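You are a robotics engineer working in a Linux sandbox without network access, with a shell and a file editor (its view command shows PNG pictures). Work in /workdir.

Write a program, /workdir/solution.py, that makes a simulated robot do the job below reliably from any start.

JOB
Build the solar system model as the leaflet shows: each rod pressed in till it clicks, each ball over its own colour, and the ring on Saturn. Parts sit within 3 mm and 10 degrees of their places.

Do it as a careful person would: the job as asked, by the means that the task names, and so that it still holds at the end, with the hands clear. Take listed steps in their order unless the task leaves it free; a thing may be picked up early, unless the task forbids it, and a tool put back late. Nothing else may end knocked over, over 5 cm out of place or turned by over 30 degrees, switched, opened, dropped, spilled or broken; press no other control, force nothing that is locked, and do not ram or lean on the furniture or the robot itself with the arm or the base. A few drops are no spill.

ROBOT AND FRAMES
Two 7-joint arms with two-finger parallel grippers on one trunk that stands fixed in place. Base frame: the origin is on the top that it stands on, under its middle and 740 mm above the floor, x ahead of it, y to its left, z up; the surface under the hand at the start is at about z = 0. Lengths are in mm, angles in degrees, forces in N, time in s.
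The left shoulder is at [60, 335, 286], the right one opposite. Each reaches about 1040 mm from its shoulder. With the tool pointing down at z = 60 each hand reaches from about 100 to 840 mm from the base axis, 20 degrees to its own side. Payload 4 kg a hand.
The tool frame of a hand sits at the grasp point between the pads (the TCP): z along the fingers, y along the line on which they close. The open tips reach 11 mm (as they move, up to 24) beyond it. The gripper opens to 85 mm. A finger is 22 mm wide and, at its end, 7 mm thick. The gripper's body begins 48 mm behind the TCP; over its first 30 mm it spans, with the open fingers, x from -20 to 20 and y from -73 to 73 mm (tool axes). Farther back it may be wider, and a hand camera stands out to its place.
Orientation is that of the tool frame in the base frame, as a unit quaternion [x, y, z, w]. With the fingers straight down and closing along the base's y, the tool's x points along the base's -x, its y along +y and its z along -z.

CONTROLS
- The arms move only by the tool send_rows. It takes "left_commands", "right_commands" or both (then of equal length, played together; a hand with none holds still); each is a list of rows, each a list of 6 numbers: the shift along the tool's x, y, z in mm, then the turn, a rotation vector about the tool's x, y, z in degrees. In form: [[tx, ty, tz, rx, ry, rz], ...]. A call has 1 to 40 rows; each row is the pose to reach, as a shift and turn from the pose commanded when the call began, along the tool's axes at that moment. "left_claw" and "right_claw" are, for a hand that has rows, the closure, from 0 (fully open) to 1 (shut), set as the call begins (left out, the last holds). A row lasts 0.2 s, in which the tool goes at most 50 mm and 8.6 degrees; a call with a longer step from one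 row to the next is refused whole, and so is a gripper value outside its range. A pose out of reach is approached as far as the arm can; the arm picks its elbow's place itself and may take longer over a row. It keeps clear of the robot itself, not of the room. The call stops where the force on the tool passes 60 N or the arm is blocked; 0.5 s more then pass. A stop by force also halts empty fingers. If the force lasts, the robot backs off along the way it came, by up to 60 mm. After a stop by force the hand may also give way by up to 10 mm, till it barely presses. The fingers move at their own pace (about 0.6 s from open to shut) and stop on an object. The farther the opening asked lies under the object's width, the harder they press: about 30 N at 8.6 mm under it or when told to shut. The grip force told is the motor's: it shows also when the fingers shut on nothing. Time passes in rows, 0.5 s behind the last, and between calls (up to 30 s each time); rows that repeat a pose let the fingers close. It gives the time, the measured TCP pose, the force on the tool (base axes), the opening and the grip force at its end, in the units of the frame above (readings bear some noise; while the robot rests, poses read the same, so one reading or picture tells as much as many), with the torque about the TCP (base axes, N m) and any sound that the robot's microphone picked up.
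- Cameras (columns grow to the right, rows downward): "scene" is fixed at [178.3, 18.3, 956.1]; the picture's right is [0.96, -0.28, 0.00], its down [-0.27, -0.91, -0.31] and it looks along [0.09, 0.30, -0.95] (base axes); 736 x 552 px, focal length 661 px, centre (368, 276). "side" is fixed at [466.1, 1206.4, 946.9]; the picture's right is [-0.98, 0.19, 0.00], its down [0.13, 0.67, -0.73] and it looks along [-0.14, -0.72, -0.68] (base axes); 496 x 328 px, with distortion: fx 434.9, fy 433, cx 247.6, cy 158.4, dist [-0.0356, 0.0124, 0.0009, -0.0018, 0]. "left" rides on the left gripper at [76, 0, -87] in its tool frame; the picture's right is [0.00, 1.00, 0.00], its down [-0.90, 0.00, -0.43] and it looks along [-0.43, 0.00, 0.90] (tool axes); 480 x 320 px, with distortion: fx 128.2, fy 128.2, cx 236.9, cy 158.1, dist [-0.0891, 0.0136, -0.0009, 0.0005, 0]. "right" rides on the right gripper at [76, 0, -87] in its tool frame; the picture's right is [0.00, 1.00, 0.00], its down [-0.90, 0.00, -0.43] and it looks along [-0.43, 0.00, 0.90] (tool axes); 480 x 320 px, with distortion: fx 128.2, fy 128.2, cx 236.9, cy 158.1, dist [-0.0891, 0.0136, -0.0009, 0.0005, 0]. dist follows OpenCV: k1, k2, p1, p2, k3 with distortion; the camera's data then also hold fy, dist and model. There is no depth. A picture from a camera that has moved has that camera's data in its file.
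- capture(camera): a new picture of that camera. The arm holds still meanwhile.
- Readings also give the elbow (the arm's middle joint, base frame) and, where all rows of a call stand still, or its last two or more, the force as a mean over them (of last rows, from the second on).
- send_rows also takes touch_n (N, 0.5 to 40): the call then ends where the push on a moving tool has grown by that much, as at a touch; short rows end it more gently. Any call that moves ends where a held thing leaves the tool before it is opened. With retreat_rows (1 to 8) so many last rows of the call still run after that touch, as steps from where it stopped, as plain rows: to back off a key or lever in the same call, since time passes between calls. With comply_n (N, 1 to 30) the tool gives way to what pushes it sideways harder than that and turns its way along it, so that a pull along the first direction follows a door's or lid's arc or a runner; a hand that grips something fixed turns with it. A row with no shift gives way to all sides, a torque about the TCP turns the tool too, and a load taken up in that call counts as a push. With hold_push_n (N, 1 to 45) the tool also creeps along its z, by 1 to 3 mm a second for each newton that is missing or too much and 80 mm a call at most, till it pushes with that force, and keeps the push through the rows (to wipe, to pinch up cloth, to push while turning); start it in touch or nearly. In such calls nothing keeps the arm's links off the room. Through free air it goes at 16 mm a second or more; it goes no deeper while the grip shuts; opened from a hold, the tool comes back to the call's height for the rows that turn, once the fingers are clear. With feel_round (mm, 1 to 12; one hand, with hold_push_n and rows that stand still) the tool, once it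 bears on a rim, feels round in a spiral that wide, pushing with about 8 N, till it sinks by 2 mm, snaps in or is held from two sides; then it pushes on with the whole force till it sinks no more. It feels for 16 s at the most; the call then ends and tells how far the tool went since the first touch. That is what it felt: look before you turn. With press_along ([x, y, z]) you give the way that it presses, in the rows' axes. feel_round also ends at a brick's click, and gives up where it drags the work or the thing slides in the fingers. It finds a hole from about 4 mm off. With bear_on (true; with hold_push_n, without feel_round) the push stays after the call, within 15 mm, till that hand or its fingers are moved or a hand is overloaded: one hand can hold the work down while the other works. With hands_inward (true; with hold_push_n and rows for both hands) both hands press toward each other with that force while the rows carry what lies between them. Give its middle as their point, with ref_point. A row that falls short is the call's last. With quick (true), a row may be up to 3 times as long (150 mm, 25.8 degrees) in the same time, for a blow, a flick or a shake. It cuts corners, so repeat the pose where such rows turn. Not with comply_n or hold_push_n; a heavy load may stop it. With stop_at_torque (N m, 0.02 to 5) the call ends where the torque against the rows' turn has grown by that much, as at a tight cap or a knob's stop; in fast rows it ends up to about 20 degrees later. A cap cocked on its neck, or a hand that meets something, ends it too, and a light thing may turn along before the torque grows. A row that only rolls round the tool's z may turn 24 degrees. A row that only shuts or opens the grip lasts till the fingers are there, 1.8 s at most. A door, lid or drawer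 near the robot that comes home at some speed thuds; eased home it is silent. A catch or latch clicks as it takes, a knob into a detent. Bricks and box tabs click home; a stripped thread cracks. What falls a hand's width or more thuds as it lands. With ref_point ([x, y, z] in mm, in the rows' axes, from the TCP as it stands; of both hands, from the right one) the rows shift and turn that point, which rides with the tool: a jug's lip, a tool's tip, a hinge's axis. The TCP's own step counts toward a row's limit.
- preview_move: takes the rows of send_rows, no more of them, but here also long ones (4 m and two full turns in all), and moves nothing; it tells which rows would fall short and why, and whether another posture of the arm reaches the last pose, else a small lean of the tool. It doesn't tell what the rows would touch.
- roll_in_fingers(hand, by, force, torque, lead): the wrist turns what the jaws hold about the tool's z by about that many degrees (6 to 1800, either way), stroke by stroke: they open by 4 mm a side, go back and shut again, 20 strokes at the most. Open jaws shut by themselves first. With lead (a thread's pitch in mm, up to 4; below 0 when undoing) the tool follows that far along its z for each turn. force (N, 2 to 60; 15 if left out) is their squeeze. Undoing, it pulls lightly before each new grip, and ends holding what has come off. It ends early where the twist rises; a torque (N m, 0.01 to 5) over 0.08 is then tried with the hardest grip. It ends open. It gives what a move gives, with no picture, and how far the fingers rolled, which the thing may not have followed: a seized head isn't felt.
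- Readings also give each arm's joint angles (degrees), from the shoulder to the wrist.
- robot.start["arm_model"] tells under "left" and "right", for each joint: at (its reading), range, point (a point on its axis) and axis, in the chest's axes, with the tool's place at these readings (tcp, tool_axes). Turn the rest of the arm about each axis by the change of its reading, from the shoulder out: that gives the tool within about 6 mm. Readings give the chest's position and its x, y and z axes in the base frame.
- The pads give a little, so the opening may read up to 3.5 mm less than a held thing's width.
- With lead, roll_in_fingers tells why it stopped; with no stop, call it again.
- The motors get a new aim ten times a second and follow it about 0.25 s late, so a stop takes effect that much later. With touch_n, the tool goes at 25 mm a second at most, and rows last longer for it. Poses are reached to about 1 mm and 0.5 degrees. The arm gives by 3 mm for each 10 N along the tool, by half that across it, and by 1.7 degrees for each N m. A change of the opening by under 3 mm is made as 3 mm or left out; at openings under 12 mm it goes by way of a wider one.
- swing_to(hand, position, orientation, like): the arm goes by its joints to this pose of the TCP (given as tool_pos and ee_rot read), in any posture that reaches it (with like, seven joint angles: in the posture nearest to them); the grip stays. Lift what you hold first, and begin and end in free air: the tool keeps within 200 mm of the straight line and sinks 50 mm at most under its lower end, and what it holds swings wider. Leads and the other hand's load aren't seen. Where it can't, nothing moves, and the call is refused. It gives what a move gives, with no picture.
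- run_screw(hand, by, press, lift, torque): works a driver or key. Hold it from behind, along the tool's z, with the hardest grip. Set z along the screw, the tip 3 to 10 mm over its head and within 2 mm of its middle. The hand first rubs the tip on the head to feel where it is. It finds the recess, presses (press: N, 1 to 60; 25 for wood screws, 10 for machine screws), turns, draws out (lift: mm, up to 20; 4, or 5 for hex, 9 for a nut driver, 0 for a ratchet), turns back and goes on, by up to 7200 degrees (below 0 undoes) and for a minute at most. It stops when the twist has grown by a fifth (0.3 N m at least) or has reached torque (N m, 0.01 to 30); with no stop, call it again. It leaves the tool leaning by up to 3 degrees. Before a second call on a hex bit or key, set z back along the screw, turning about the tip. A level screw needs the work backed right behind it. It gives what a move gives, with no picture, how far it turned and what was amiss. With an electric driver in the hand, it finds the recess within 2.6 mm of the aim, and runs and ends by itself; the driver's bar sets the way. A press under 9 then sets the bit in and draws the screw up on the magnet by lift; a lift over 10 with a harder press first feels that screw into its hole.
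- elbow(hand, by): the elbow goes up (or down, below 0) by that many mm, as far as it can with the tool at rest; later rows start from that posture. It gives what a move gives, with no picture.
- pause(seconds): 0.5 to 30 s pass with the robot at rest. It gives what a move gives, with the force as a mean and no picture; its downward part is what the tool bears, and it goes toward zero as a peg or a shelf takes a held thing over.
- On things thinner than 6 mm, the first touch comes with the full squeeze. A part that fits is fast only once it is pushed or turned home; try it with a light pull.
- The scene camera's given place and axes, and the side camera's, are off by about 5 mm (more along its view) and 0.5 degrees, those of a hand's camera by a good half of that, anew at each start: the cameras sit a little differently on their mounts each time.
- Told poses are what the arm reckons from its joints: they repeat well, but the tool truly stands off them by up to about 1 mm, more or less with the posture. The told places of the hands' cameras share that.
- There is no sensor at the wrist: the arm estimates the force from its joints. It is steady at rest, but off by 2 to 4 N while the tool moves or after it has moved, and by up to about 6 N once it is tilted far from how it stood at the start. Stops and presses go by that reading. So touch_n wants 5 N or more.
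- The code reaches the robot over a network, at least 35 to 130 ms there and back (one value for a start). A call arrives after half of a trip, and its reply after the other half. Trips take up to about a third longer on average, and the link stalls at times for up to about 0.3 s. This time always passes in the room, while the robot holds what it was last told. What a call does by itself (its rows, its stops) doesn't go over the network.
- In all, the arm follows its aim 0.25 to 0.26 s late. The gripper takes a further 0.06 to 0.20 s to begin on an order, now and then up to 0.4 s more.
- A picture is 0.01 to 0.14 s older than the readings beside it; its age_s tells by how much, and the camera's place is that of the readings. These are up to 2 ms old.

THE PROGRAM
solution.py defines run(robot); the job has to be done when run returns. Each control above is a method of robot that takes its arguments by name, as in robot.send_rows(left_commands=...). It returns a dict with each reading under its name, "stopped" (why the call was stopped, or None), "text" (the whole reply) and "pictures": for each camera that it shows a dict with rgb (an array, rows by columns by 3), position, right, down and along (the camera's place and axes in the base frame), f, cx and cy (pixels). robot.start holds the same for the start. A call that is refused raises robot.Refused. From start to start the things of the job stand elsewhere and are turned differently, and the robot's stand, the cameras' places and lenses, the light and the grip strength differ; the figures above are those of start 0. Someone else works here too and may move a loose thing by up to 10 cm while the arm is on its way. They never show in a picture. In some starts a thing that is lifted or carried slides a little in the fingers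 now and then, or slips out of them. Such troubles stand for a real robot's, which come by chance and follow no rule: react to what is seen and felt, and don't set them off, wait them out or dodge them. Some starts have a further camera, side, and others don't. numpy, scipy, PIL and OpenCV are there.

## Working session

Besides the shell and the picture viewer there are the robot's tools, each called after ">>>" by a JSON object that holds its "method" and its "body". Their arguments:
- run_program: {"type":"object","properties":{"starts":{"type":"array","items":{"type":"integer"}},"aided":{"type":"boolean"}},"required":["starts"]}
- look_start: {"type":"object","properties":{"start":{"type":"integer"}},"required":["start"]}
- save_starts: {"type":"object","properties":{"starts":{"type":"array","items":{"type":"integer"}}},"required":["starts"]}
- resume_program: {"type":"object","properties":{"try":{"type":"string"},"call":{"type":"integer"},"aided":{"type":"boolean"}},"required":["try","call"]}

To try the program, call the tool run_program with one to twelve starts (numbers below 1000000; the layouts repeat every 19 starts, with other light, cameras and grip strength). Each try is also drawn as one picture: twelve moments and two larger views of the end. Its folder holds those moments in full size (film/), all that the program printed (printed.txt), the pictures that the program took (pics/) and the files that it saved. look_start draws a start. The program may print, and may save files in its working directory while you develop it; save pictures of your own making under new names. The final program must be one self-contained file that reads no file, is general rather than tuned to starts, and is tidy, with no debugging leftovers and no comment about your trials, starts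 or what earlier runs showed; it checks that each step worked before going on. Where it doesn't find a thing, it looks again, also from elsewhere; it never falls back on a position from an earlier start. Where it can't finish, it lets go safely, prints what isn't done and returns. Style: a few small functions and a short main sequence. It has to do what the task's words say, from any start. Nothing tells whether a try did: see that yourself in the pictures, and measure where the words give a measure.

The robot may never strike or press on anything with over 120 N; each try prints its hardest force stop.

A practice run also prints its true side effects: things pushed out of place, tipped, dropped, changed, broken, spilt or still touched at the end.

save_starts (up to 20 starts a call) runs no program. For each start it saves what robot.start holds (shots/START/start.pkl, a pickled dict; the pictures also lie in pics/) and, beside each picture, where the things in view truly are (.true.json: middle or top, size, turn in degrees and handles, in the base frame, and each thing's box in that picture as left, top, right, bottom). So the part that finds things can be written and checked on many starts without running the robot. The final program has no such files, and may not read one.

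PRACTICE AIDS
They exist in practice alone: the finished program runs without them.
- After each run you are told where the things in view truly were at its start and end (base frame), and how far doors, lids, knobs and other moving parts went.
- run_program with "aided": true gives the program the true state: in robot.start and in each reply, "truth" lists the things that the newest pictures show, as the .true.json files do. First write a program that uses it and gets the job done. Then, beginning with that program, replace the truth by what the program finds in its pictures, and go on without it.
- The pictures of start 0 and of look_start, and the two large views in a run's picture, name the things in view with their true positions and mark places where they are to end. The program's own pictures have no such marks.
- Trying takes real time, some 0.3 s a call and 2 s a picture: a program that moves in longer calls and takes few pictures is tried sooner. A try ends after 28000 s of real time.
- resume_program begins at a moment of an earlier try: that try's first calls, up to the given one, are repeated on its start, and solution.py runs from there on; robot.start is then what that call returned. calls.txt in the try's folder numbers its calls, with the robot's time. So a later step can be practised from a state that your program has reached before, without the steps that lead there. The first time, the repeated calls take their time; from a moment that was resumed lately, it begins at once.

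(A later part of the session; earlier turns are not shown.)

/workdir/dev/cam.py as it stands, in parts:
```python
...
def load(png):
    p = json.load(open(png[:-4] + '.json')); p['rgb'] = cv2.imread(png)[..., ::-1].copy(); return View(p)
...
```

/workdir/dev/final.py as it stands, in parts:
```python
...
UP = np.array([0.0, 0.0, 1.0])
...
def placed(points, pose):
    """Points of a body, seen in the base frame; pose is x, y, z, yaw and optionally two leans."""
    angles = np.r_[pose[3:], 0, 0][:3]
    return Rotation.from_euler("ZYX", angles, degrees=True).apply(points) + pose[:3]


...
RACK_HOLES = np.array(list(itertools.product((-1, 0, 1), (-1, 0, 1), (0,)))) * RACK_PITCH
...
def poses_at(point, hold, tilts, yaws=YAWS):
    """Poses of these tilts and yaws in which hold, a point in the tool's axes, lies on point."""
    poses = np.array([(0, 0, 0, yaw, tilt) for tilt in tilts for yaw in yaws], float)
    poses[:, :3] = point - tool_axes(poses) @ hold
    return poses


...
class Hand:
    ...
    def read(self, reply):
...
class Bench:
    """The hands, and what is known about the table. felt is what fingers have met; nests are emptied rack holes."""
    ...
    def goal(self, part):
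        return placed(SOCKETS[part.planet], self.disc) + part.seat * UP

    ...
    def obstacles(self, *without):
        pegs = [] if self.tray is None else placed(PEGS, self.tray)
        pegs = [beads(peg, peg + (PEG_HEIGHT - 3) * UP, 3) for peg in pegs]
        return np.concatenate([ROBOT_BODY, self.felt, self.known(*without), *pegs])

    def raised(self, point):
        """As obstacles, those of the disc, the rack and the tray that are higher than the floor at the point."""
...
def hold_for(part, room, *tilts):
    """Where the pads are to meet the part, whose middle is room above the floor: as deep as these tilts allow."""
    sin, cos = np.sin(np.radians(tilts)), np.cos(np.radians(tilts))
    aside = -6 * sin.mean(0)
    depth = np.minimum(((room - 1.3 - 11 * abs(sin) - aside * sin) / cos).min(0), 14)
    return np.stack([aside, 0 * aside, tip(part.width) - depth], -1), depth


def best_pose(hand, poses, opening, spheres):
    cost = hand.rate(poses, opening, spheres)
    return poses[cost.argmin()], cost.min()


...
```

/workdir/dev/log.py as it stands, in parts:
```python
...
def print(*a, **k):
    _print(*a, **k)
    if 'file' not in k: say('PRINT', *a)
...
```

```bash
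cd /workdir; sed -n 1,175p runs/023_start10/trace.txt | cut -c1-220; grep -c laid runs/023_start10/trace.txt
```

```text
[14 57] calib [1.38, 0.7, -7.44, -0.07, -0.18, 0.1] [351.  321.8  24.  211.9] 0.31 5
[25 90] calib [-0.56, -0.64, 2.93, 0.2, -0.01, -0.11] [351.2 321.9  24.  212.2] 0.18 5
[28 98] ready [11.4 -5.8  1.4] {'bla': None, 'nep': [-2.0, 4.0], 'ura': [-2.0, 0.0], 'mar': [-1.0, 1.0], 'ear': [-3.0, 3.0], 'ven': [-1.0, 3.0], 'mer': [-3.0, 3.0], 'sat': [-4.0, 4.0], 'jup': [-6.0, 2.0], 'sun': [-3.0, 2
[28 98] == white rod of neptune
[36 120]    fit 3v score 0.79 sup 0.82 [373.3 553.9  35. ]  moved [0.1 2.3 0. ] true (array([ 1.7, -1.9, -0. ]), 0)
[42 131]    took left [371.  555.2  91.9 150.  -14. ] open 8.0 hold [ 3.9  0.  27.1] -13.9
[45 138]    disc [-0.8 -0.  -0.2 -0.2]
[45 138]    seat [254.  268.3  65.3 337.5 -13.9]
[59 157]    hops (-0.5,-0.1)15.0 (2.1,0.1)13.3 (2.1,0.8)14.1 (2.3,-0.7)13.0 (2.3,-0.4)1.2
[67 168]    ! heard: snap
[68 169]    press [337.5 -10. ] 14.2/0 1.0/3 0.7/9 0.0/14 -0.9/21 11.6/-1
[68 169] == white rod of uranus
[79 182]    fit 3v score 0.82 sup 0.82 [408.8 589.5  35. ]  moved [0.2 2.6 0. ] true None
[85 195]    took left [407.6 589.7  91.1 172.5  -7. ] open 8.0 hold [ 1.9  0.  25.9] -7.2
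[88 205] DROP white rod of uranus [298.4 428.9  80.2]
[88 205] PRINT white rod of uranus: practice drop
[91 211] == white rod of uranus
[92 211]    disc [ 0.9  0.3 -1.8  0.7]
[93 211]    search 0.88 [300. 414.  53.] [0.0, 0.0, 1.0] None
[111 256]    fit 5v score 0.91 sup 0.87 [302.1 426.2  29.1] [-0.23, 0.97, -0.05] moved [ 0.6 -0.8  0.4] true None
[111 256]    turn left [307.4 403.9  51.7 283.2 -38. ] 49.0
[120 273]    fit 3v score 0.71 sup 0.76 [302.6 422.6  29. ] [-0.22, 0.97, -0.09] moved [-1.5  1.9 -0.4] true None
[120 273]    turn left [307.2 402.3  52.7 282.7 -32. ] 52.0
[125 282]    took left [307.2 402.3  82.7 282.7 -32. ] open 8.0 hold [-5.1  0.  30.8] 52.2
[132 299]    put [585.  582.3 100.8 285.   52. ] [590.6 561.6  32.8] [0.0, 0.0, 1.0]
[151 342]    fit 5v score 0.76 sup 0.76 [585.  532.5   5.3] [0.12, 0.99, -0.04] moved [0.4 0.9 1.3] true None
[151 342]    turn left [582.2 509.9  27.6 263.1 -38. ] 50.0
[164 362]    fit 3v score 0.63 sup 0.92 [584.3 533.5   5.6] [0.13, 0.99, 0.04] moved [ 0.3 -2.5  1.6] true None
[164 362]    turn left [587.3 555.9  27.6  82.5 -38. ] 49.0
[164 362]    via left [581.3 502.3 130.3 263.1 -38. ] [674.9 529.9 130.  263.1 -38. ] [587.3 555.9 172.6  82.5 -38. ]
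[172 382]    took left [587.3 555.9  57.6  82.5 -38. ] open 8.0 hold [-4.7  0.  31.3] 49.4
[178 402]    put [585.1 581.9  99.2 285.   49.4] [590.2 561.9  30.3] [0.0, 0.0, 1.0]
[197 445]    fit 5v score 0.77 sup 0.97 [609.3 536.5   5.7] [-0.68, 0.74, -0.02] moved [0.  0.6 1.7] true None
[197 445]    turn left [616.7 528.4  26.2 312.6  -2. ] -2.0
[207 460]    fit 3v score 0.69 sup 0.98 [609.9 536.3   6.2] [-0.67, 0.74, 0.04] moved [ 0.1 -0.6  2.2] true None
[207 460]    turn left [618.2 527.   26.5 312.   -8. ] -8.0
[212 469]    took left [618.2 527.   56.5 312.   -8. ] open 8.0 hold [-10.   -0.   21.7] 84.2
[218 481]    put [547.1 349.4  71.  255.   -8. ] [550.  361.6   5.9] [-0.26, -0.97, -0.04]
[238 526]    fit 5v score 0.77 sup 0.83 [550.8 362.    5.1] [0.26, 0.96, -0.02] moved [ 0.3 -0.2  1.1] true None
[238 526]    turn left [556.9 384.2  27.   74.6 -38. ] 52.0
[249 548]    fit 3v score 0.81 sup 0.88 [549.9 357.3   4.6] [0.25, 0.97, -0.05] moved [ 0.  -0.7  0.6] true None
[249 548]    turn left [547.4 347.7  26.4  75.4  -2. ] -2.0
[255 560]    took left [547.4 347.7  56.4  75.4  -2. ] open 8.0 hold [10.3  0.  21.4] -89.5
[262 575]    put [501.3 359.4  71.   15.   -2. ] [511.1 362.2   4.3] [-0.96, -0.26, 0.04]
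[282 614]    fit 5v score 0.79 sup 0.83 [515.2 362.2   4.3] [0.97, 0.26, 0.02] moved [-0.4 -0.5  0.3] true None
[282 614]    turn left [538.  368.4  27.4  15.  -38. ] 51.0
[291 632]    fit 2v score 0.88 sup 0.99 [512.8 362.    5. ] [0.97, 0.22, -0.08] moved [1.7 0.8 1. ] true None
[291 632]    turn left [503.2 359.8  26.7  12.8  -2. ] -2.0
[297 644]    took left [503.2 359.8  56.7  12.8  -2. ] open 8.0 hold [10.4  0.  21.4] -87.6
[304 656]    put [501.2 359.4  71.7  15.   -2. ] [510.7 361.9   4.9] [-0.96, -0.26, 0.08]
[324 695]    fit 5v score 0.79 sup 0.75 [513.8 362.3   6. ] [0.97, 0.25, -0.03] moved [ 0.1 -0.   2. ] true None
[324 695]    turn right [492.1 356.8  27.5 194.4 -38. ] 50.0
[334 720]    fit 3v score 0.58 sup 0.69 [528.  366.6   4.4] [0.96, 0.26, -0.01] moved [ 6.2  2.2 -2.5] true None
[334 720]    turn right [500.  359.   25.   15.2  52. ] -37.0
[341 740]    took right [500.  359.   55.   15.2  52. ] open 8.0 hold [ 1.5  0.  35.9] -37.3
[342 742] PRINT white rod of uranus: the right hand did not get there (it found no way there; nothing moved)
[350 761]    put [285.   96.4  94.5  45.  -37.3] [270.3  82.1  19.5] [0.0, 0.0, 1.0]
[352 766] == white rod of uranus
[371 801]    fit 5v score 0.41 sup 0.77 [271.8  82.3  28.3]  moved [ 0.1 -0.3 -0.7] true None
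[385 829]    fit 3v score 0.28 sup 0.77 [270.3  81.6  29.2]  moved [-0.5 -1.2  0.2] true None
[391 838]    took left [270.5  81.1  79.9 292.5  -7. ] open 8.0 hold [ 2.1  0.  20.5] -7.2
[393 842]    disc [ 0.3 -0.7  0.2 -0. ]
[393 842]    seat [271.6 388.3  58.6  15.   -7.2]
[395 848]    hops (-0.1,0.5)0.1
[409 866]    press [15. -5.] 14.2/-0 0.4/-1 -0.1/5 -0.3/10 -0.7/19 -0.6/24 -0.6/30 -0.7/39 -0.7/45 -0.8/54 12.2/-2
[417 879]    took left [276.6 389.6  91.6  15.  -38. ] open 8.0 hold [ 9.9  0.  22.4] -38.2
[417 879] PRINT white rod of uranus: there is no room to set it down
[425 897]    put [593.7 556.   97.6 300.  -38. ] [591.2 561.5  28.9] [0.0, 0.0, 1.0]
[427 902] == white rod of uranus
[444 937]    fit 5v score 0.56 sup 0.88 [591.3 560.8  27.6]  moved [-0.4 -1.2 -1.4] true None
[455 956]    fit 3v score 0.50 sup 0.76 [590.8 561.4  29.3]  moved [0.5 0.1 0.3] true None
[461 966]    took left [591.3 561.6  80.   22.5  -7. ] open 8.0 hold [ 2.  0. 21.] -7.0
[465 974]    disc [0.  0.2 0.2 0.1]
[465 974]    seat [271.7 388.4  59.1  15.   -7. ]
[467 980]    hops (0.0,0.5)0.4
[481 998]    press [15. -5.] 13.5/-1 0.0/-1 -0.4/4 -0.4/10 -0.6/19 -0.7/25 -0.8/34 -0.8/40 -0.9/48 -0.9/54 12.4/-2
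[489 1012]    took left [276.5 389.7  91.6  15.  -38. ] open 8.0 hold [10.1 -0.  21.8] -38.0
[489 1012] PRINT white rod of uranus: there is no room to set it down
[497 1029]    put [593.6 556.6  97.1 300.  -38. ] [591.1 561.2  28.7] [0.0, 0.0, 1.0]
[499 1034] == white rod of uranus
[516 1068]    fit 5v score 0.55 sup 0.88 [591.4 560.7  28. ]  moved [-0.2  0.5 -1. ] true None
[527 1086]    fit 3v score 0.48 sup 0.76 [590.8 560.8  29.5]  moved [ 0.4 -0.4  0.5] true None
[533 1096]    took left [591.3 561.   80.2  22.5  -7. ] open 8.0 hold [ 2.1  0.  20.8] -7.0
[537 1103]    disc [-0.2 -0.5  0.3  0.1]
[537 1103]    seat [271.3 387.7  58.9  15.   -7. ]
[539 1109]    hops (-0.3,0.5)0.2
[553 1126]    press [15. -5.] 14.2/-1 -0.1/0 -0.2/7 -0.4/13 -0.5/20 -0.6/28 -0.6/34 -0.7/43 -0.7/49 -0.8/58 11.4/-2
[561 1139]    took left [276.3 389.1  91.6  15.  -38. ] open 8.0 hold [10.1 -0.  21.3] -37.9
[561 1139] PRINT white rod of uranus: there is no room to set it down
[569 1158]    put [593.2 556.4  96.5 300.  -37.9] [590.4 560.4  28.5] [0.0, 0.0, 1.0]
[571 1162] == white rod of uranus
[588 1198]    fit 5v score 0.55 sup 0.70 [591.5 559.5  27.8]  moved [ 0.5  0.1 -1.2] true None
[599 1219]    fit 3v score 0.52 sup 0.76 [590.7 559.8  29.1]  moved [ 0.2 -0.2  0.1] true None
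[605 1228]    took left [591.2 560.   79.8  22.5  -7. ] open 8.0 hold [ 1.8 -0.  20.7] -7.2
[609 1235]    disc [ 0.4 -0.1  0.6  0.1]
[609 1235]    seat [271.9 387.5  58.8  15.   -7.2]
[611 1242]    hops (0.0,0.3)0.3
[625 1259]    press [15. -5.] 14.1/0 0.7/-1 -0.3/5 -0.5/14 -0.7/20 -0.8/26 -0.8/35 -0.9/41 -0.9/47 -1.0/56 11.8/-0
[633 1272]    took left [276.6 388.8  91.6  15.  -38. ] open 8.0 hold [10.6  0.  22.3] -37.8
[633 1272] PRINT white rod of uranus: there is no room to set it down
[641 1290]    put [593.7 556.2  97.9 300.  -37.8] [591.2 560.4  28.8] [0.0, 0.0, 1.0]
[643 1294] == white rod of uranus
[660 1329]    fit 5v score 0.54 sup 0.86 [591.2 560.   28. ]  moved [ 1.1 -0.9 -1. ] true None
[671 1349]    fit 3v score 0.47 sup 0.77 [591.  560.1  29.5]  moved [-0.7 -0.4  0.5] true None
[677 1358]    took left [591.5 560.3  80.2  22.5  -7. ] open 8.0 hold [ 1.9  0.  20.7] -7.0
[681 1364]    disc [0.  0.  0.7 0. ]
[681 1364]    seat [271.8 387.5  58.8  15.   -7. ]
[683 1371]    hops (0.1,-0.0)0.8
[697 1388]    press [15. -5.] 14.2/-1 -0.1/-2 -0.1/4 -0.3/13 -0.4/20 -0.5/25 -0.6/34 -0.6/40 -0.9/49 -0.9/55 12.1/-2
[705 1402]    took left [276.6 388.8  91.6  15.  -38. ] open 8.0 hold [10.6  0.  22.2] -38.1
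[705 1402] PRINT white rod of uranus: there is no room to set it down
[713 1420]    put [593.7 556.1  97.5 300.  -38. ] [591.7 560.4  28.5] [0.0, 0.0, 1.0]
[715 1424] == white rod of uranus
[732 1459]    fit 5v score 0.54 sup 0.79 [591.6 561.   27.9]  moved [ 0.9  0.  -1.1] true None
[743 1480]    fit 3v score 0.48 sup 0.80 [590.8 561.1  29.4]  moved [ 0.1 -0.4  0.4] true None
[749 1489]    took left [591.2 561.3  80.1  22.5  -7. ] open 8.0 hold [ 1.7  0.  21.2] -7.0
[753 1496]    disc [-0.4 -0.2  0.6  0.1]
[753 1496]    seat [271.5 387.2  59.2  15.   -7. ]
[755 1502]    hops (0.1,0.4)0.2
[769 1520]    press [15. -5.] 14.1/-1 0.0/0 -0.2/5 -0.5/14 -0.6/19 -0.7/26 -0.8/34 -0.8/40 -0.9/49 -0.9/55 12.4/-2
[777 1533]    took left [276.1 388.4  91.6  15.  -38. ] open 8.0 hold [10.6  0.  22.2] -37.9
[777 1533] PRINT white rod of uranus: there is no room to set it down
[785 1550]    put [593.3 556.   98.  300.  -37.9] [591.  561.2  29. ] [0.0, 0.0, 1.0]
[787 1555] == white rod of uranus
[804 1589]    fit 5v score 0.57 sup 0.85 [591.7 560.5  28.5]  moved [ 0.1  0.2 -0.5] true None
[815 1610]    fit 3v score 0.45 sup 0.76 [590.3 560.5  29.2]  moved [-0.3 -0.4  0.2] true None
[821 1620]    took left [590.8 560.7  79.9  22.5  -7. ] open 8.0 hold [ 2.   0.  20.9] -7.2
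[825 1628]    disc [ 0.2 -0.1  0.2  0. ]
[825 1628]    seat [271.5 387.1  59.   15.   -7.2]
[827 1634]    hops (-0.2,0.1)-0.0
[840 1650]    press [15. -5.] 13.9/-1 -0.1/1 -0.2/5 -0.4/14 -0.5/20 -0.6/26 -0.7/35 -0.7/41 -0.8/49 12.0/-0
[848 1664]    took left [276.2 388.3  91.6  15.  -38. ] open 8.0 hold [ 9.9  0.  22.4] -38.0
[848 1664] PRINT white rod of uranus: there is no room to set it down
[856 1682]    put [593.8 555.3  97.4 300.  -38. ] [591.3 560.3  28.7] [0.0, 0.0, 1.0]
[858 1686] == white rod of uranus
[875 1722]    fit 5v score 0.56 sup 0.73 [591.7 559.4  28.1]  moved [-0.   0.1 -0.9] true None
[886 1743]    fit 3v score 0.47 sup 0.73 [591.6 559.7  29.1]  moved [-0.6 -0.2  0.1] true None
[892 1752]    took left [592.1 559.9  79.8  22.5  -7. ] open 8.0 hold [ 1.8  0.  21. ] -7.1
[896 1759]    disc [ 0.3 -0.   0.4 -0. ]
[896 1759]    seat [272.  387.1  59.1  15.   -7.1]
[898 1765]    hops (0.1,0.2)0.2
[912 1782]    press [15. -5.] 13.7/0 0.0/1 -0.1/6 -0.3/13 -0.5/20 -0.6/25 -0.6/34 -0.7/40 -0.7/49 -0.8/54 12.4/-1
[920 1796]    took left [276.6 388.4  91.6  15.  -38. ] open 8.0 hold [10.3  0.  22.7] -38.1
[920 1796] PRINT white rod of uranus: there is no room to set it down
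[928 1813]    put [594.1 555.4  98.  300.  -38. ] [591.5 560.3  28.8] [0.0, 0.0, 1.0]
[930 1818] == white rod of mars
[939 1828]    fit 3v score 0.80 sup 0.85 [445.  622.3  35. ]  moved [ 1.  0. -0.] true None
[945 1837]    took left [445.3 623.5  91.1  75.   -7. ] open 8.0 hold [ 2.2  0.  25.9] -7.0
[949 1842]    disc [ 0.3  0.1  0.1 -0. ]
[949 1842]    seat [272.9 328.6  64.    0.   -7. ]
[951 1849]    hops (0.3,-0.1)1.5
[959 1859]    ! heard: snap
[960 1860]    press [  0. -10.] 13.8/-1 0.7/4 0.4/10 0.2/15 -0.7/19 12.3/-2
[960 1860] == grey rod of earth
[971 1871]    fit 3v score 0.83 sup 0.93 [417.  508.7  46. ]  moved [-0.1 -0.4 -0. ] true (array([-0. ,  0.3,  0. ]), 0)
[978 1882]    took left [416.5 508.7 100.6   7.5   7. ] open 8.0 hold [-3.1  0.  24.7] 7.0
[982 1888] DROP grey rod of earth [422.  355.6  91.1]
[982 1888] PRINT grey rod of earth: practice drop
[985 1895] == grey rod of earth
[986 1895]    disc [ 0.3  0.6 -1.8  0.7]
[987 1895]    search 0.79 [432. 336.  28.] [-0.17, 0.98, 0.0] (array([-1., -2.,  0.]), 90)
[1004 1939]    fit 5v score 0.82 sup 0.83 [430.5 333.5  28.6] [-0.15, 0.99, -0.01] moved [ 0.5 -0.5  0.6] true (array([ 0.5,  0.5, -0.6]), 90)
[1004 1939]    turn left [434.7 306.4  51.3 278.9 -38. ] 52.0
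[1015 1957]    fit 3v score 0.64 sup 0.84 [429.7 334.7  29.7] [-0.17, 0.98, 0.02] moved [ 0.2 -0.8  1.7] true (array([ 1.3, -0.7, -1.7]), 90)
[1015 1957]    turn left [432.2 320.   49.6 279.9  -2. ] -2.0
[1021 1969]    took left [432.2 320.   79.6 279.9  -2. ] open 8.0 hold [-14.3   0.   20.5] 89.2
[1028 1982]    put [547.6 346.   70.6 255.   -2. ] [551.6 360.7   5.6] [-0.25, -0.97, -0.02]
[1048 2028]    fit 5v score 0.70 sup 0.90 [551.6 360.4   3.7] [0.26, 0.97, 0.0] moved [-0.4  0.7 -0.3] true (array([ 0.4, -0.4,  0.3]), 90)
[1048 2028]    turn left [559.  387.4  27.2  74.8 -38. ] 52.0
[1060 2051]    fit 3v score 0.65 sup 0.88 [548.9 349.6   3.7] [0.27, 0.96, 0.04] moved [-3.2 -8.3 -4.3] true (array([ 3.1, 10.4,  0.3]), 90)
[1060 2051]    turn left [556.4 376.7  27.8  74.6 -38. ] 49.0
[1066 2061]    took left [556.4 376.7  57.8  74.6 -38. ] open 8.0 hold [-7.5 -0.  35.7] 49.3
[1069 2070]    disc [-0.7  0.6  0.4 -0.1]
[1069 2070]    seat [422.7 295.4  78.   90.   49.3]
[1071 2076]    hops (0.6,0.7)2.9
0
```

```bash
cd /workdir; sed -n 176,300p runs/023_start10/trace.txt | cut -c1-190
```

```text
[1072 2078]    ! heard: thud
[1081 2094]    press [60.  0.] 14.2/-0 -0.9/1 -2.8/1 -5.7/0 -7.9/0 -10.0/2 11.9/0
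[1081 2094] PRINT grey rod of earth: it did not go home
[1084 2101] == grey rod of earth
[1095 2114]    fit 3v score 0.37 sup 0.47 [433.9 326.9  64. ]  moved [ 0.1 -0.2 -0. ] true None
[1101 2123] PRINT grey rod of earth: the fingers did not close on it
[1105 2130] == grey rod of earth
[1122 2165]    fit 5v score 0.80 sup 0.82 [421.2 346.9  28.6] [-0.07, 1.0, 0.02] moved [ 0.8 -1.4  0.6] true (array([ 0.8,  1.1, -0.6]), 90)
[1122 2165]    turn left [423.1 319.7  50.9 273.9 -38. ] 52.0
[1130 2180]    fit 3v score 0.66 sup 0.84 [420.8 350.1  28.6] [-0.08, 1.0, 0.04] moved [-0.9  1.1  0.6] true (array([ 1.2, -2.1, -0.6]), 90)
[1130 2180]    turn left [419.6 364.9  50.5  94.6  -2. ] -2.0
[1136 2195]    took left [419.6 364.9  80.5  94.6  -2. ] open 8.0 hold [-13.9   0.   21.8] 85.6
[1143 2216]    put [547.  347.   70.8 255.   -2. ] [551.4 361.3   4.5] [-0.25, -0.97, 0.05]
[1163 2262]    fit 5v score 0.70 sup 0.89 [551.6 363.    3.9] [0.26, 0.97, -0.0] moved [-0.3  0.1 -0.1] true (array([0.4, 1. , 0.1]), 90)
[1163 2262]    turn left [558.9 389.9  27.1  74.9 -38. ] 52.0
[1174 2284]    fit 3v score 0.60 sup 0.90 [548.3 351.2   3.5] [0.26, 0.96, 0.06] moved [-2.3 -7.8 -4.4] true (array([ 3.7, 12.8,  0.5]), 90)
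[1174 2284]    turn left [555.6 378.4  28.   74.8 -38. ] 49.0
[1180 2294]    took left [555.6 378.4  58.   74.8 -38. ] open 8.0 hold [-6.7 -0.  37. ] 48.8
[1183 2303]    disc [ 0.  -0.2  0.6 -0. ]
[1183 2303]    seat [422.8 294.   78.4  90.   48.8]
[1185 2309]    hops (0.3,0.1)0.8
[1195 2326]    press [60.  0.] 14.4/-1 0.4/2 -1.9/1 -4.5/1 -7.2/1 -9.9/1 13.0/-1
[1195 2326] PRINT grey rod of earth: it did not go home
[1198 2334] == grey rod of earth
[1209 2347]    fit 3v score 0.40 sup 0.58 [433.4 325.7  64.9]  moved [-0.3  0.3  0.9] true None
[1215 2356] PRINT grey rod of earth: the fingers did not close on it
[1219 2364] == grey rod of earth
[1236 2399]    fit 5v score 0.76 sup 0.78 [417.8 348.3  28.9] [-0.17, 0.99, 0.0] moved [-1.1 -0.4  0.9] true (array([ 1.2, -0.3, -0.9]), 90)
[1236 2399]    turn left [422.4 321.5  51.1 279.7 -38. ] 52.0
[1245 2415]    fit 3v score 0.62 sup 0.79 [417.4 351.3  29.1] [-0.17, 0.99, 0.01] moved [-0.9  2.5  1.1] true (array([ 1.6, -3.3, -1.1]), 90)
[1245 2415]    turn left [421.9 324.7  51.  279.6 -38. ] 52.0
[1250 2424]    took left [421.9 324.7  81.  279.6 -38. ] open 8.0 hold [-8.   0.  33.8] 53.0
[1257 2444]    put [521.7 339.7 109.2 240.   52. ] [511.4 321.1  37.2] [0.0, 0.0, 1.0]
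[1277 2492]    fit 5v score 0.78 sup 0.94 [510.5 320.7  39.7]  moved [ 0.1  0.5 -0.3] true (array([0.5, 0.3, 0.3]), 180)
[1288 2511]    fit 3v score 0.64 sup 0.85 [510.3 321.1  40.2]  moved [ 0.8 -0.1  0.2] true (array([ 0.7, -0.1, -0.2]), 180)
[1295 2521]    took left [510.3 321.1  94.8   0.    0. ] open 8.0 hold [ 0.  0. 25.] -0.1
[1297 2523]    disc [0.5 0.2 0.3 0. ]
[1297 2523]    seat [423.3 317.6  74.    0.   -0.1]
[1299 2529]    hops (-0.1,0.1)0.4
[1315 2549]    press [0. 0.] 14.5/-1 0.1/1 -0.3/4 -0.5/9 -0.3/15 -0.4/20 -0.8/24 -0.8/30 -0.9/35 -0.9/42 -0.9/46 -1.0/53 12.7/-1
[1323 2563]    took left [426.7 317.6 103.7   0.  -38. ] open 8.0 hold [13.   0.  21.8] -37.8
[1323 2563] PRINT grey rod of earth: there is no room to set it down
[1330 2579]    put [549.8 358.5 110.3 240.  -37.8] [551.6 360.8  40.1] [0.0, 0.0, 1.0]
[1332 2584] == grey rod of earth
[1351 2622]    fit 5v score 0.69 sup 0.82 [551.9 360.1  40.3]  moved [-0.2 -1.2  0.3] true (array([ 0.1, -0.1, -0.3]), 180)
[1363 2640]    fit 3v score 0.77 sup 0.87 [551.7 360.3  40. ]  moved [-0.6 -0.3  0. ] true (array([ 0.3, -0.3, -0. ]), 180)
[1369 2650]    took left [551.7 360.3  94.7   0.    0. ] open 8.0 hold [-0.1 -0.  25.2] -0.1
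[1371 2652]    disc [-0.1  0.1  0.2  0. ]
[1371 2652]    seat [423.3 317.8  74.2   0.   -0.1]
[1373 2658]    hops (0.3,0.1)0.0
[1389 2678]    press [0. 0.] 14.5/1 -0.3/2 -0.4/5 -0.3/9 -0.5/15 -0.6/19 -0.6/26 -0.5/31 -0.6/37 -0.7/41 -0.7/46 -0.7/53 12.6/-0
[1397 2692]    took left [426.6 317.8 103.7   0.  -38. ] open 8.0 hold [12.6  0.  21.9] -38.0
[1397 2692] PRINT grey rod of earth: there is no room to set it down
[1404 2708]    put [549.5 358.2 109.7 240.  -38. ] [551.7 361.1  39.7] [0.0, 0.0, 1.0]
[1406 2713] == grey rod of earth
[1425 2752]    fit 5v score 0.70 sup 0.79 [551.6 360.5  40.5]  moved [ 0.9 -1.1  0.5] true (array([ 0.4,  0.5, -0.5]), 180)
[1437 2770]    fit 3v score 0.77 sup 0.90 [551.9 360.6  39.5]  moved [-0.2 -0.4 -0.5] true (array([0.1, 0.4, 0.5]), 180)
[1443 2779]    took left [551.9 360.6  94.1   0.    0. ] open 8.0 hold [-0.2  0.  24.8] 0.1
[1445 2781]    disc [-0.1 -0.2  0.2 -0. ]
[1445 2781]    seat [423.3 317.6  73.8   0.    0.1]
[1447 2788]    hops (0.2,0.1)-0.4
[1464 2808]    press [0. 0.] 14.6/1 0.5/1 -0.1/4 -0.3/10 -0.5/16 -0.5/19 -0.6/26 -0.7/30 -0.7/34 -0.7/41 -0.7/45 -0.7/52 -0.7/56 12.2/-1
[1472 2822]    took left [426.5 317.6 103.7   0.  -38. ] open 8.0 hold [12.6  0.  21.9] -37.9
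[1472 2822] PRINT grey rod of earth: there is no room to set it down
[1479 2839]    put [549.4 358.  109.9 240.  -37.9] [551.2 360.9  39.9] [0.0, 0.0, 1.0]
[1481 2844] == grey rod of earth
[1500 2882]    fit 5v score 0.70 sup 0.83 [551.3 359.9  40.9]  moved [1.  0.  0.9] true (array([-0.3,  0.1, -0.9]), 180)
[1512 2901]    fit 3v score 0.75 sup 0.87 [551.2 359.7  40. ]  moved [-0.6 -0.7 -0. ] true (array([-0.2,  0.3,  0. ]), 180)
[1518 2910]    took left [551.2 359.7  94.6   0.    0. ] open 8.0 hold [-0.4  0.  25.3] 0.1
[1520 2912]    disc [-0.1  0.   0.4 -0.1]
[1520 2912]    seat [423.3 317.5  74.3   0.    0.1]
[1522 2918]    hops (0.4,0.5)-0.0
[1538 2937]    press [0. 0.] 14.0/-1 0.0/0 -0.2/5 -0.4/9 -0.5/15 -0.5/19 -0.6/26 -0.6/30 -0.6/34 -0.7/41 -0.7/48 -0.8/53 12.9/-0
[1546 2952]    took left [426.4 317.5 103.7   0.  -38. ] open 8.0 hold [12.9  0.  22. ] -38.0
[1546 2952] PRINT grey rod of earth: there is no room to set it down
[1553 2968]    put [549.4 358.2 110.2 240.  -38. ] [551.1 361.1  39.9] [0.0, 0.0, 1.0]
[1555 2973] == grey rod of earth
[1574 3011]    fit 5v score 0.65 sup 0.84 [548.5 315.1   4.1] [0.06, 1.0, -0.01] moved [-0.6  0.   0.1] true (array([ 0.5, -0.1, -0.1]), 90)
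[1574 3011]    turn left [550.2 342.9  27.1  86.5 -38. ] 52.0
[1586 3035]    fit 3v score 0.72 sup 0.93 [548.5 311.    4.4] [0.06, 1.0, -0.02] moved [-0.5 -1.6  0.4] true (array([ 0.5,  4. , -0.4]), 90)
[1586 3035]    turn left [550.2 338.5  27.   86.4 -38. ] 52.0
[1592 3045]    took left [550.2 338.5  57.   86.4 -38. ] open 8.0 hold [-7.9 -0.  35.2] 53.0
[1599 3068]    put [522.5 340.9 108.9 240.   52. ] [511.7 321.3  36.1] [0.0, 0.0, 1.0]
[1619 3116]    fit 5v score 0.80 sup 0.91 [510.2 321.2  39.4]  moved [ 0.4 -0.6 -0.6] true (array([ 0.8, -0.2,  0.6]), 1)
[1630 3137]    fit 3v score 0.73 sup 0.95 [510.3 321.   39.5]  moved [ 1.1 -0.7 -0.5] true (array([0.7, 0. , 0.5]), 1)
[1636 3146]    took left [510.3 321.   94.1   0.    0. ] open 8.0 hold [ 0.4  0.  24. ] -0.0
[1638 3148]    disc [-0.2  0.   0.2  0.1]
[1638 3148]    seat [422.5 317.7  73.    0.   -0. ]
[1640 3155]    hops (0.1,0.0)0.8
[1648 3166]    ! heard: snap
[1649 3167]    press [0. 0.] 13.9/-0 1.0/2 0.7/8 0.3/10 -0.7/16 12.3/-0
[1649 3167] == grey rod of venus
[1660 3180]    fit 3v score 0.80 sup 0.89 [452.3 545.   46. ]  moved [-0.2  0.5 -0. ] true (array([ 0.7, -1. ,  0. ]), 0)
[1667 3195]    took left [451.8 545.  100.6 180.   -7. ] open 8.0 hold [ 2.8  0.  24.3] -7.0
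[1671 3206]    disc [ 0.2 -0.4 -0.  -0. ]
[1671 3206]    seat [316.2 266.   73.4 345.   -7. ]
[1673 3212]    hops (0.2,-0.1)1.3
[1680 3222]    ! heard: snap
[1681 3223]    press [345.   0.] 14.2/-0 1.0/2 0.7/7 -0.6/11 12.6/-2
[1681 3223] == grey rod of mercury
[1693 3237]    fit 3v score 0.85 sup 0.97 [487.5 579.6  46. ]  moved [-0.3 -0.3 -0. ] true (array([0.5, 0.4, 0. ]), 0)
[1700 3248]    took left [487.5 579.6 100.6   0.    0. ] open 8.0 hold [-0.5 -0.  24.4] -0.1
[1704 3253]    disc [-0.2 -0.   0.2 -0. ]
[1704 3253]    seat [341.3 377.9  73.4   7.5  -0.1]
[1706 3260]    hops (0.4,0.4)1.3
[1714 3270]    ! heard: snap
[1715 3272]    press [7.5 0. ] 14.2/-1 1.0/2 0.8/8 0.5/12 -0.9/18 12.0/-0
[1715 3272] == black rod of saturn
[1727 3285]    fit 3v score 0.79 sup 0.98 [459.  466.8  57. ]  moved [1.  0.1 0. ] true (array([ 1. ,  0.2, -0. ]), 0)
[1734 3295]    took left [459.  466.8 115.6  15.    0. ] open 8.0 hold [ 0.4  0.  28.9] -0.1
[1737 3297]    disc [ 0.2  0.2  0.5 -0.1]
[1737 3297]    seat [409.8 396.6  88.9   7.5  -0.1]
[1745 3311]    hops (-0.2,0.6)12.5 (-0.3,0.7)12.3 (-0.5,0.5)1.1
[1755 3324]    ! heard: snap
[1756 3325]    press [7.5 0. ] 14.0/-1 0.9/2 0.7/7 0.4/14 0.4/17 0.3/22 -0.7/27 11.8/-1
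[1756 3325] == black rod of jupiter
[1768 3338]    fit 3v score 0.86 sup 0.99 [494.4 501.8  57. ]  moved [-0.5 -0.2 -0. ] true None
[1775 3348]    took left [494.4 501.8 115.6  22.5   0. ] open 8.0 hold [ 0.1 -0.  29.1] 0.1
[1778 3353] DROP black rod of jupiter [417.9 307.8 101.9]
[1778 3353] PRINT black rod of jupiter: practice drop
[1781 3360] == black rod of jupiter
[1782 3360]    disc [ 0.5  0.2 -1.7  0.8]
[1783 3360]    search 0.67 [405. 300.  28.] [0.26, 0.97, 0.0] None
[1800 3405]    fit 5v score 0.57 sup 0.73 [403.9 299.8  27.6] [0.27, 0.96, 0.0] moved [-0.1 -0.7 -0.4] true None
[1800 3405]    turn left [395.2 268.9  51.1 254.2 -38. ] 52.0
```

```bash
cd /workdir; grep -n -B6 -A6 -i "slipped\|left the tool" runs/015_start4/trace.txt runs/018_start4/trace.txt 2>/dev/null | cut -c1-230 | head -70; ls runs/015_start4 runs/018_start4; cat dev/t_dry.py
```

```text
runs/015_start4/trace.txt-41-[184 340]    hops 1.2
runs/015_start4/trace.txt-42-[192 351]    ! heard: snap
runs/015_start4/trace.txt-43-[193 352]    press [345.   0.] 14.0/0 0.8/4 0.6/11 0.5/17 -0.7/20 11.6/0
runs/015_start4/trace.txt-44-[193 352] == grey rod of mercury
runs/015_start4/trace.txt-45-[205 367]    fit 3v score 0.82 sup 0.92 [487.3 579.2  46. ] moved [-0.8 -1.3 -0. ] true (array([0.7, 0.8, 0. ]), 0)
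runs/015_start4/trace.txt-46-[211 377]    took left [487.5 580.5 100.6  82.5  -7. ] open 7.9
runs/015_start4/trace.txt:47:[213 382]    ! stopped (left hand): the held thing left the tool; the commanded pose is now the measured one
runs/015_start4/trace.txt:48:[213 382] PRINT Not done: grey rod of mercury: the left hand did not get there (stopped (left hand): the held thing left the tool; the commanded pose is now the measured one)
runs/015_start4/trace.txt-49-[216 382] PRINT end 452 s real, cpu 33
--
runs/018_start4/trace.txt-131-[497 855]    seat [373.7 413.1 117.2  67.5  25. ]
runs/018_start4/trace.txt-132-[499 863]    hops (-0.4,-0.1)-0.2n
runs/018_start4/trace.txt-133-[502 866]    fit 1v score 0.62 sup 0.79 [374.3 414.4 109.5]  moved [0.  0.2 1.5] true (array([-0.3, -0.4, -0.5]), 0)
runs/018_start4/trace.txt-134-[502 866] == jupiter ball
runs/018_start4/trace.txt-135-[513 882]    fit 3v score 0.80 sup 0.97 [115.8  37.9  34.1]  moved [ 0.1 -0.1 -0.1] true (array([-0.8, -0.9,  0.9]), 0)
runs/018_start4/trace.txt-136-[519 892]    took right [117.   37.9  72.3 180.   30. ] open 45.2 hold [-3.3  0.   7.7] 30.0
runs/018_start4/trace.txt:137:[521 897]    ! heard: thud | stopped (right hand): the held thing left the tool; the commanded pose is now the measured one
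runs/018_start4/trace.txt:138:[521 897] PRINT jupiter ball: it slipped out of the fingers
runs/018_start4/trace.txt-139-[524 906] == jupiter ball
runs/018_start4/trace.txt-140-[525 906]    disc [-0.   0.2 -1.   0.2]
runs/018_start4/trace.txt-141-[526 906]    search 0.84 [189.   -6.   22.2] [0.0, 0.0, 1.0] (array([ 0. , -1. ,  0.8]), 139)
runs/018_start4/trace.txt-142-[534 921]    fit 2v score 0.81 sup 0.97 [188.6  -7.   22.2]  moved [-0.9 -0.   0. ] true (array([0.4, 0. , 0.8]), 139)
runs/018_start4/trace.txt-143-[541 932]    took right [187.8  -6.5  60.3 330.   25. ] open 45.2 hold [-2.9 -0.   7.9] 25.1
runs/018_start4/trace.txt-144-[545 942]    disc [ 0.1 -0.2  0.1  0.1]
runs/015_start4:
calls.txt
film
film.png
log.pkl
pics
printed.txt
solution.py
trace.txt

runs/018_start4:
calls.txt
film
film.png
log.pkl
pics
printed.txt
solution.py
trace.txt
# dry run of all moves on saved starts, without the simulator
import sys,pickle,json,glob,time
exec(open('dev/final.py').read())
np.set_printoptions(precision=0,suppress=True,linewidth=200)
G=globals(); CUR={}
def swing(h,goal):
    P,A,Q=h.sweep(h.pose,goal,48); b=CUR['b']; sp=CUR['sp']; loose=sp[len(ROBOT_BODY):] if len(sp)>len(ROBOT_BODY) else ROBOT_BODY
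    global BOUNDS; B=BOUNDS; BOUNDS=np.array([[0,0,-1,500.]])
    gl=clearance(P,A,h.opening,loose,h.load); gb=clearance(P,A,h.opening,ROBOT_BODY,h.load); BOUNDS=B
    gw=clearance(P,A,h.opening,np.array([[9e3,0,0,1]]),None)
    if gl.min()<12 or gb.min()<2 or gw.min()<5: CUR['out'].append(f"   {CUR['p']} {h.side[0]} {h.pose}->{goal} loose {gl.min():.0f}@{gl.argmin()} body {gb.min():.0f}@{gb.argmin()} bounds {gw.min():.0f}")
    CUR['n']+=1; setp(h,goal)
def setp(h,p): h.pose=p; h.pos=p[:3]; h.axes=h.frame=tool_axes(p); h.stopped=None; CUR['bend']=max(CUR['bend'],h.joints(p[None])[0,3])
def push(h,shift,step=1,**k): setp(h,h.pose+np.r_[shift,0,0])
def grip(h,o): h.load=None; h.opening=o if o else CUR['w']-.5
_route=Hand.route
def route(h,g,sp):
    CUR['sp']=sp; r=_route(h,g,sp); CUR['via']+=len(r)>2; return r
class V: hide=lambda *a:0
Hand.swing,Hand.push,Hand.grip,Hand.look,Hand.route=swing,push,grip,lambda h:V(),route
locate=lambda *a:None; disc_in=lambda v,g:g; slide=lambda *a:0; fit_part=lambda *a:1
def lower_in(h,p,s): setp(h,s); return True
_ph=press_home
def press_home(b,h,r): h.clicked=True; CUR['w']=.5; return _ph(b,h,r)
_pd=plan_direct
def plan_direct(b,p,hs,t):
    r=_pd(b,p,hs,t)
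    if r is None: CUR['out'].append(f'   NO PLAN {p.name}')
    elif len(hs)>1 and isinstance(p,Ball): CUR['plans'].append(f"{p.name[:3]}:{r[0].side[0]}{r[1][4]:.0f}")
    return r
for i in (map(int,sys.argv[1:]) if sys.argv[1:] else range(19)):
    s=pickle.load(open(f'shots/{i}/start.pkl','rb')); T={t['name']:t for f in glob.glob(f'shots/{i}/pics/*.true.json') for t in json.load(open(f))['things']}
    class R: start=s
    b=Bench(R); t0=time.time(); CUR.update(b=b,out=[],n=0,via=0,bend=0,p='start',plans=[])
    d=T['orbit disc']; b.disc=np.r_[d['centre'][:2],24,d['yaw']]; b.rack=np.array([452.5,544.4,6,315]); b.tray=np.array([106,148,12,135.])
    for r,hole in zip(b.rods,placed(RACK_HOLES,b.rack)): r.pos=hole+r.foot*UP
    for p in b.parts[9:]: p.pos=np.array(T['planet ring' if p.name=='ring' else p.name]['centre'],float)
    b.stand=b.ring.pos
    b.park(*b.hands.values())
    for h in b.hands.values():
        poses, spheres = poses_at(b.disc[:3], [5, 0, 135], range(-20, 41, 10)), b.obstacles()
        list(look_around(b, h, poses[h.rate(poses, h.opening, spheres, 45, [0]) < 0.8], spheres))
    b.park(*b.hands.values())
    for p in b.parts:
        CUR.update(p=p.name,w=p.width)
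        try: install(b,p)
        except Setback as e: CUR['out'].append(f'   SETBACK {p.name} {e}'); break
    b.park(*b.hands.values())
    print(i,f"swings {CUR['n']} vias {CUR['via']} bend {CUR['bend']:.1f} {time.time()-t0:.0f}s",*CUR['plans']); print('\n'.join(CUR['out']),end='\n' if CUR['out'] else '',flush=True)
```

```bash
cd /workdir; cp -r dev dev_bak3; cat > dev/t_seat.py <<'E'
exec(open('/workdir/dev/lib.py').read())
def bench_for(i):
    s=pickle.load(open(f'shots/{i}/start.pkl','rb')); T={t['name']:t for f in glob.glob(f'shots/{i}/pics/*.true.json') for t in json.load(open(f))['things']}
    class R: start=s
    b=Bench(R); d=T['orbit disc']; b.disc=np.r_[d['centre'][:2],24,d['yaw']]; b.rack=np.array([452.5,544.4,6,315]); b.tray=np.array([106,148,12,135.])
    for r,hole in zip(b.rods,placed(RACK_HOLES,b.rack)): r.pos=hole+r.foot*UP
    for p in b.parts[9:]: p.pos=np.array(T['planet ring' if p.name=='ring' else p.name]['centre'],float)
    b.stand=b.ring.pos
    return b
if __name__=='__main__':
  TT=(-44,-38,-30,46,52,60,68); res=[]
  for i in range(0,19):
    b=bench_for(i); row=[]
    for r in b.rods:
        far=np.r_[b.obstacles(r),b.raised(np.zeros(3))]; c=[]
        for h in b.hands.values():
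            for t in TT:
                t1=t-90 if t>0 else t+90
                hold,_=hold_for(r,4,t1)
                c.append(best_pose(h,poses_at(b.goal(r)+r.handle*UP,hold,[t]),28,far)[1])
        row.append(c); r.pos=b.goal(r)
    res.append(row)
  res=np.array(res).reshape(19,9,2,-1)
  for k in range(9): print(k,(res[:,k]<8).sum(0).tolist(),(res[:,k]<3).sum(0).tolist(), 'left any', (res[:,k,0][:,[1,4]]<8).any(-1).sum())
E
time python3 dev/t_seat.py
```

```text
0 [[19, 19, 19, 0, 0, 0, 0], [19, 19, 19, 19, 19, 11, 0]] [[19, 19, 19, 0, 0, 0, 0], [19, 19, 19, 19, 19, 5, 0]] left any 19
1 [[19, 19, 19, 0, 0, 0, 0], [19, 19, 19, 19, 19, 19, 10]] [[19, 19, 19, 0, 0, 0, 0], [19, 19, 19, 19, 19, 19, 10]] left any 19
2 [[19, 19, 19, 0, 0, 0, 0], [19, 19, 19, 19, 19, 14, 1]] [[19, 19, 19, 0, 0, 0, 0], [19, 19, 19, 19, 19, 10, 1]] left any 19
3 [[19, 19, 19, 19, 10, 0, 0], [19, 19, 19, 19, 19, 19, 3]] [[19, 19, 19, 3, 0, 0, 0], [19, 19, 19, 19, 19, 19, 0]] left any 19
4 [[19, 19, 19, 0, 0, 0, 0], [19, 19, 19, 19, 19, 19, 1]] [[19, 19, 19, 0, 0, 0, 0], [19, 19, 19, 19, 19, 1, 0]] left any 19
5 [[19, 19, 19, 0, 0, 0, 0], [19, 19, 19, 19, 19, 4, 0]] [[19, 19, 19, 0, 0, 0, 0], [19, 19, 19, 19, 19, 0, 0]] left any 19
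6 [[19, 19, 19, 19, 8, 3, 1], [19, 19, 19, 19, 19, 19, 0]] [[19, 19, 19, 3, 0, 0, 0], [19, 19, 19, 19, 19, 19, 0]] left any 19
7 [[19, 19, 19, 19, 16, 1, 0], [19, 19, 19, 19, 19, 15, 0]] [[19, 19, 19, 5, 0, 0, 0], [19, 19, 19, 19, 19, 9, 0]] left any 19
8 [[19, 19, 19, 0, 0, 0, 0], [19, 19, 19, 19, 19, 2, 2]] [[19, 19, 19, 0, 0, 0, 0], [19, 19, 19, 19, 6, 1, 0]] left any 19
real	0m41.833s
user	0m41.292s
sys	0m0.632s
```

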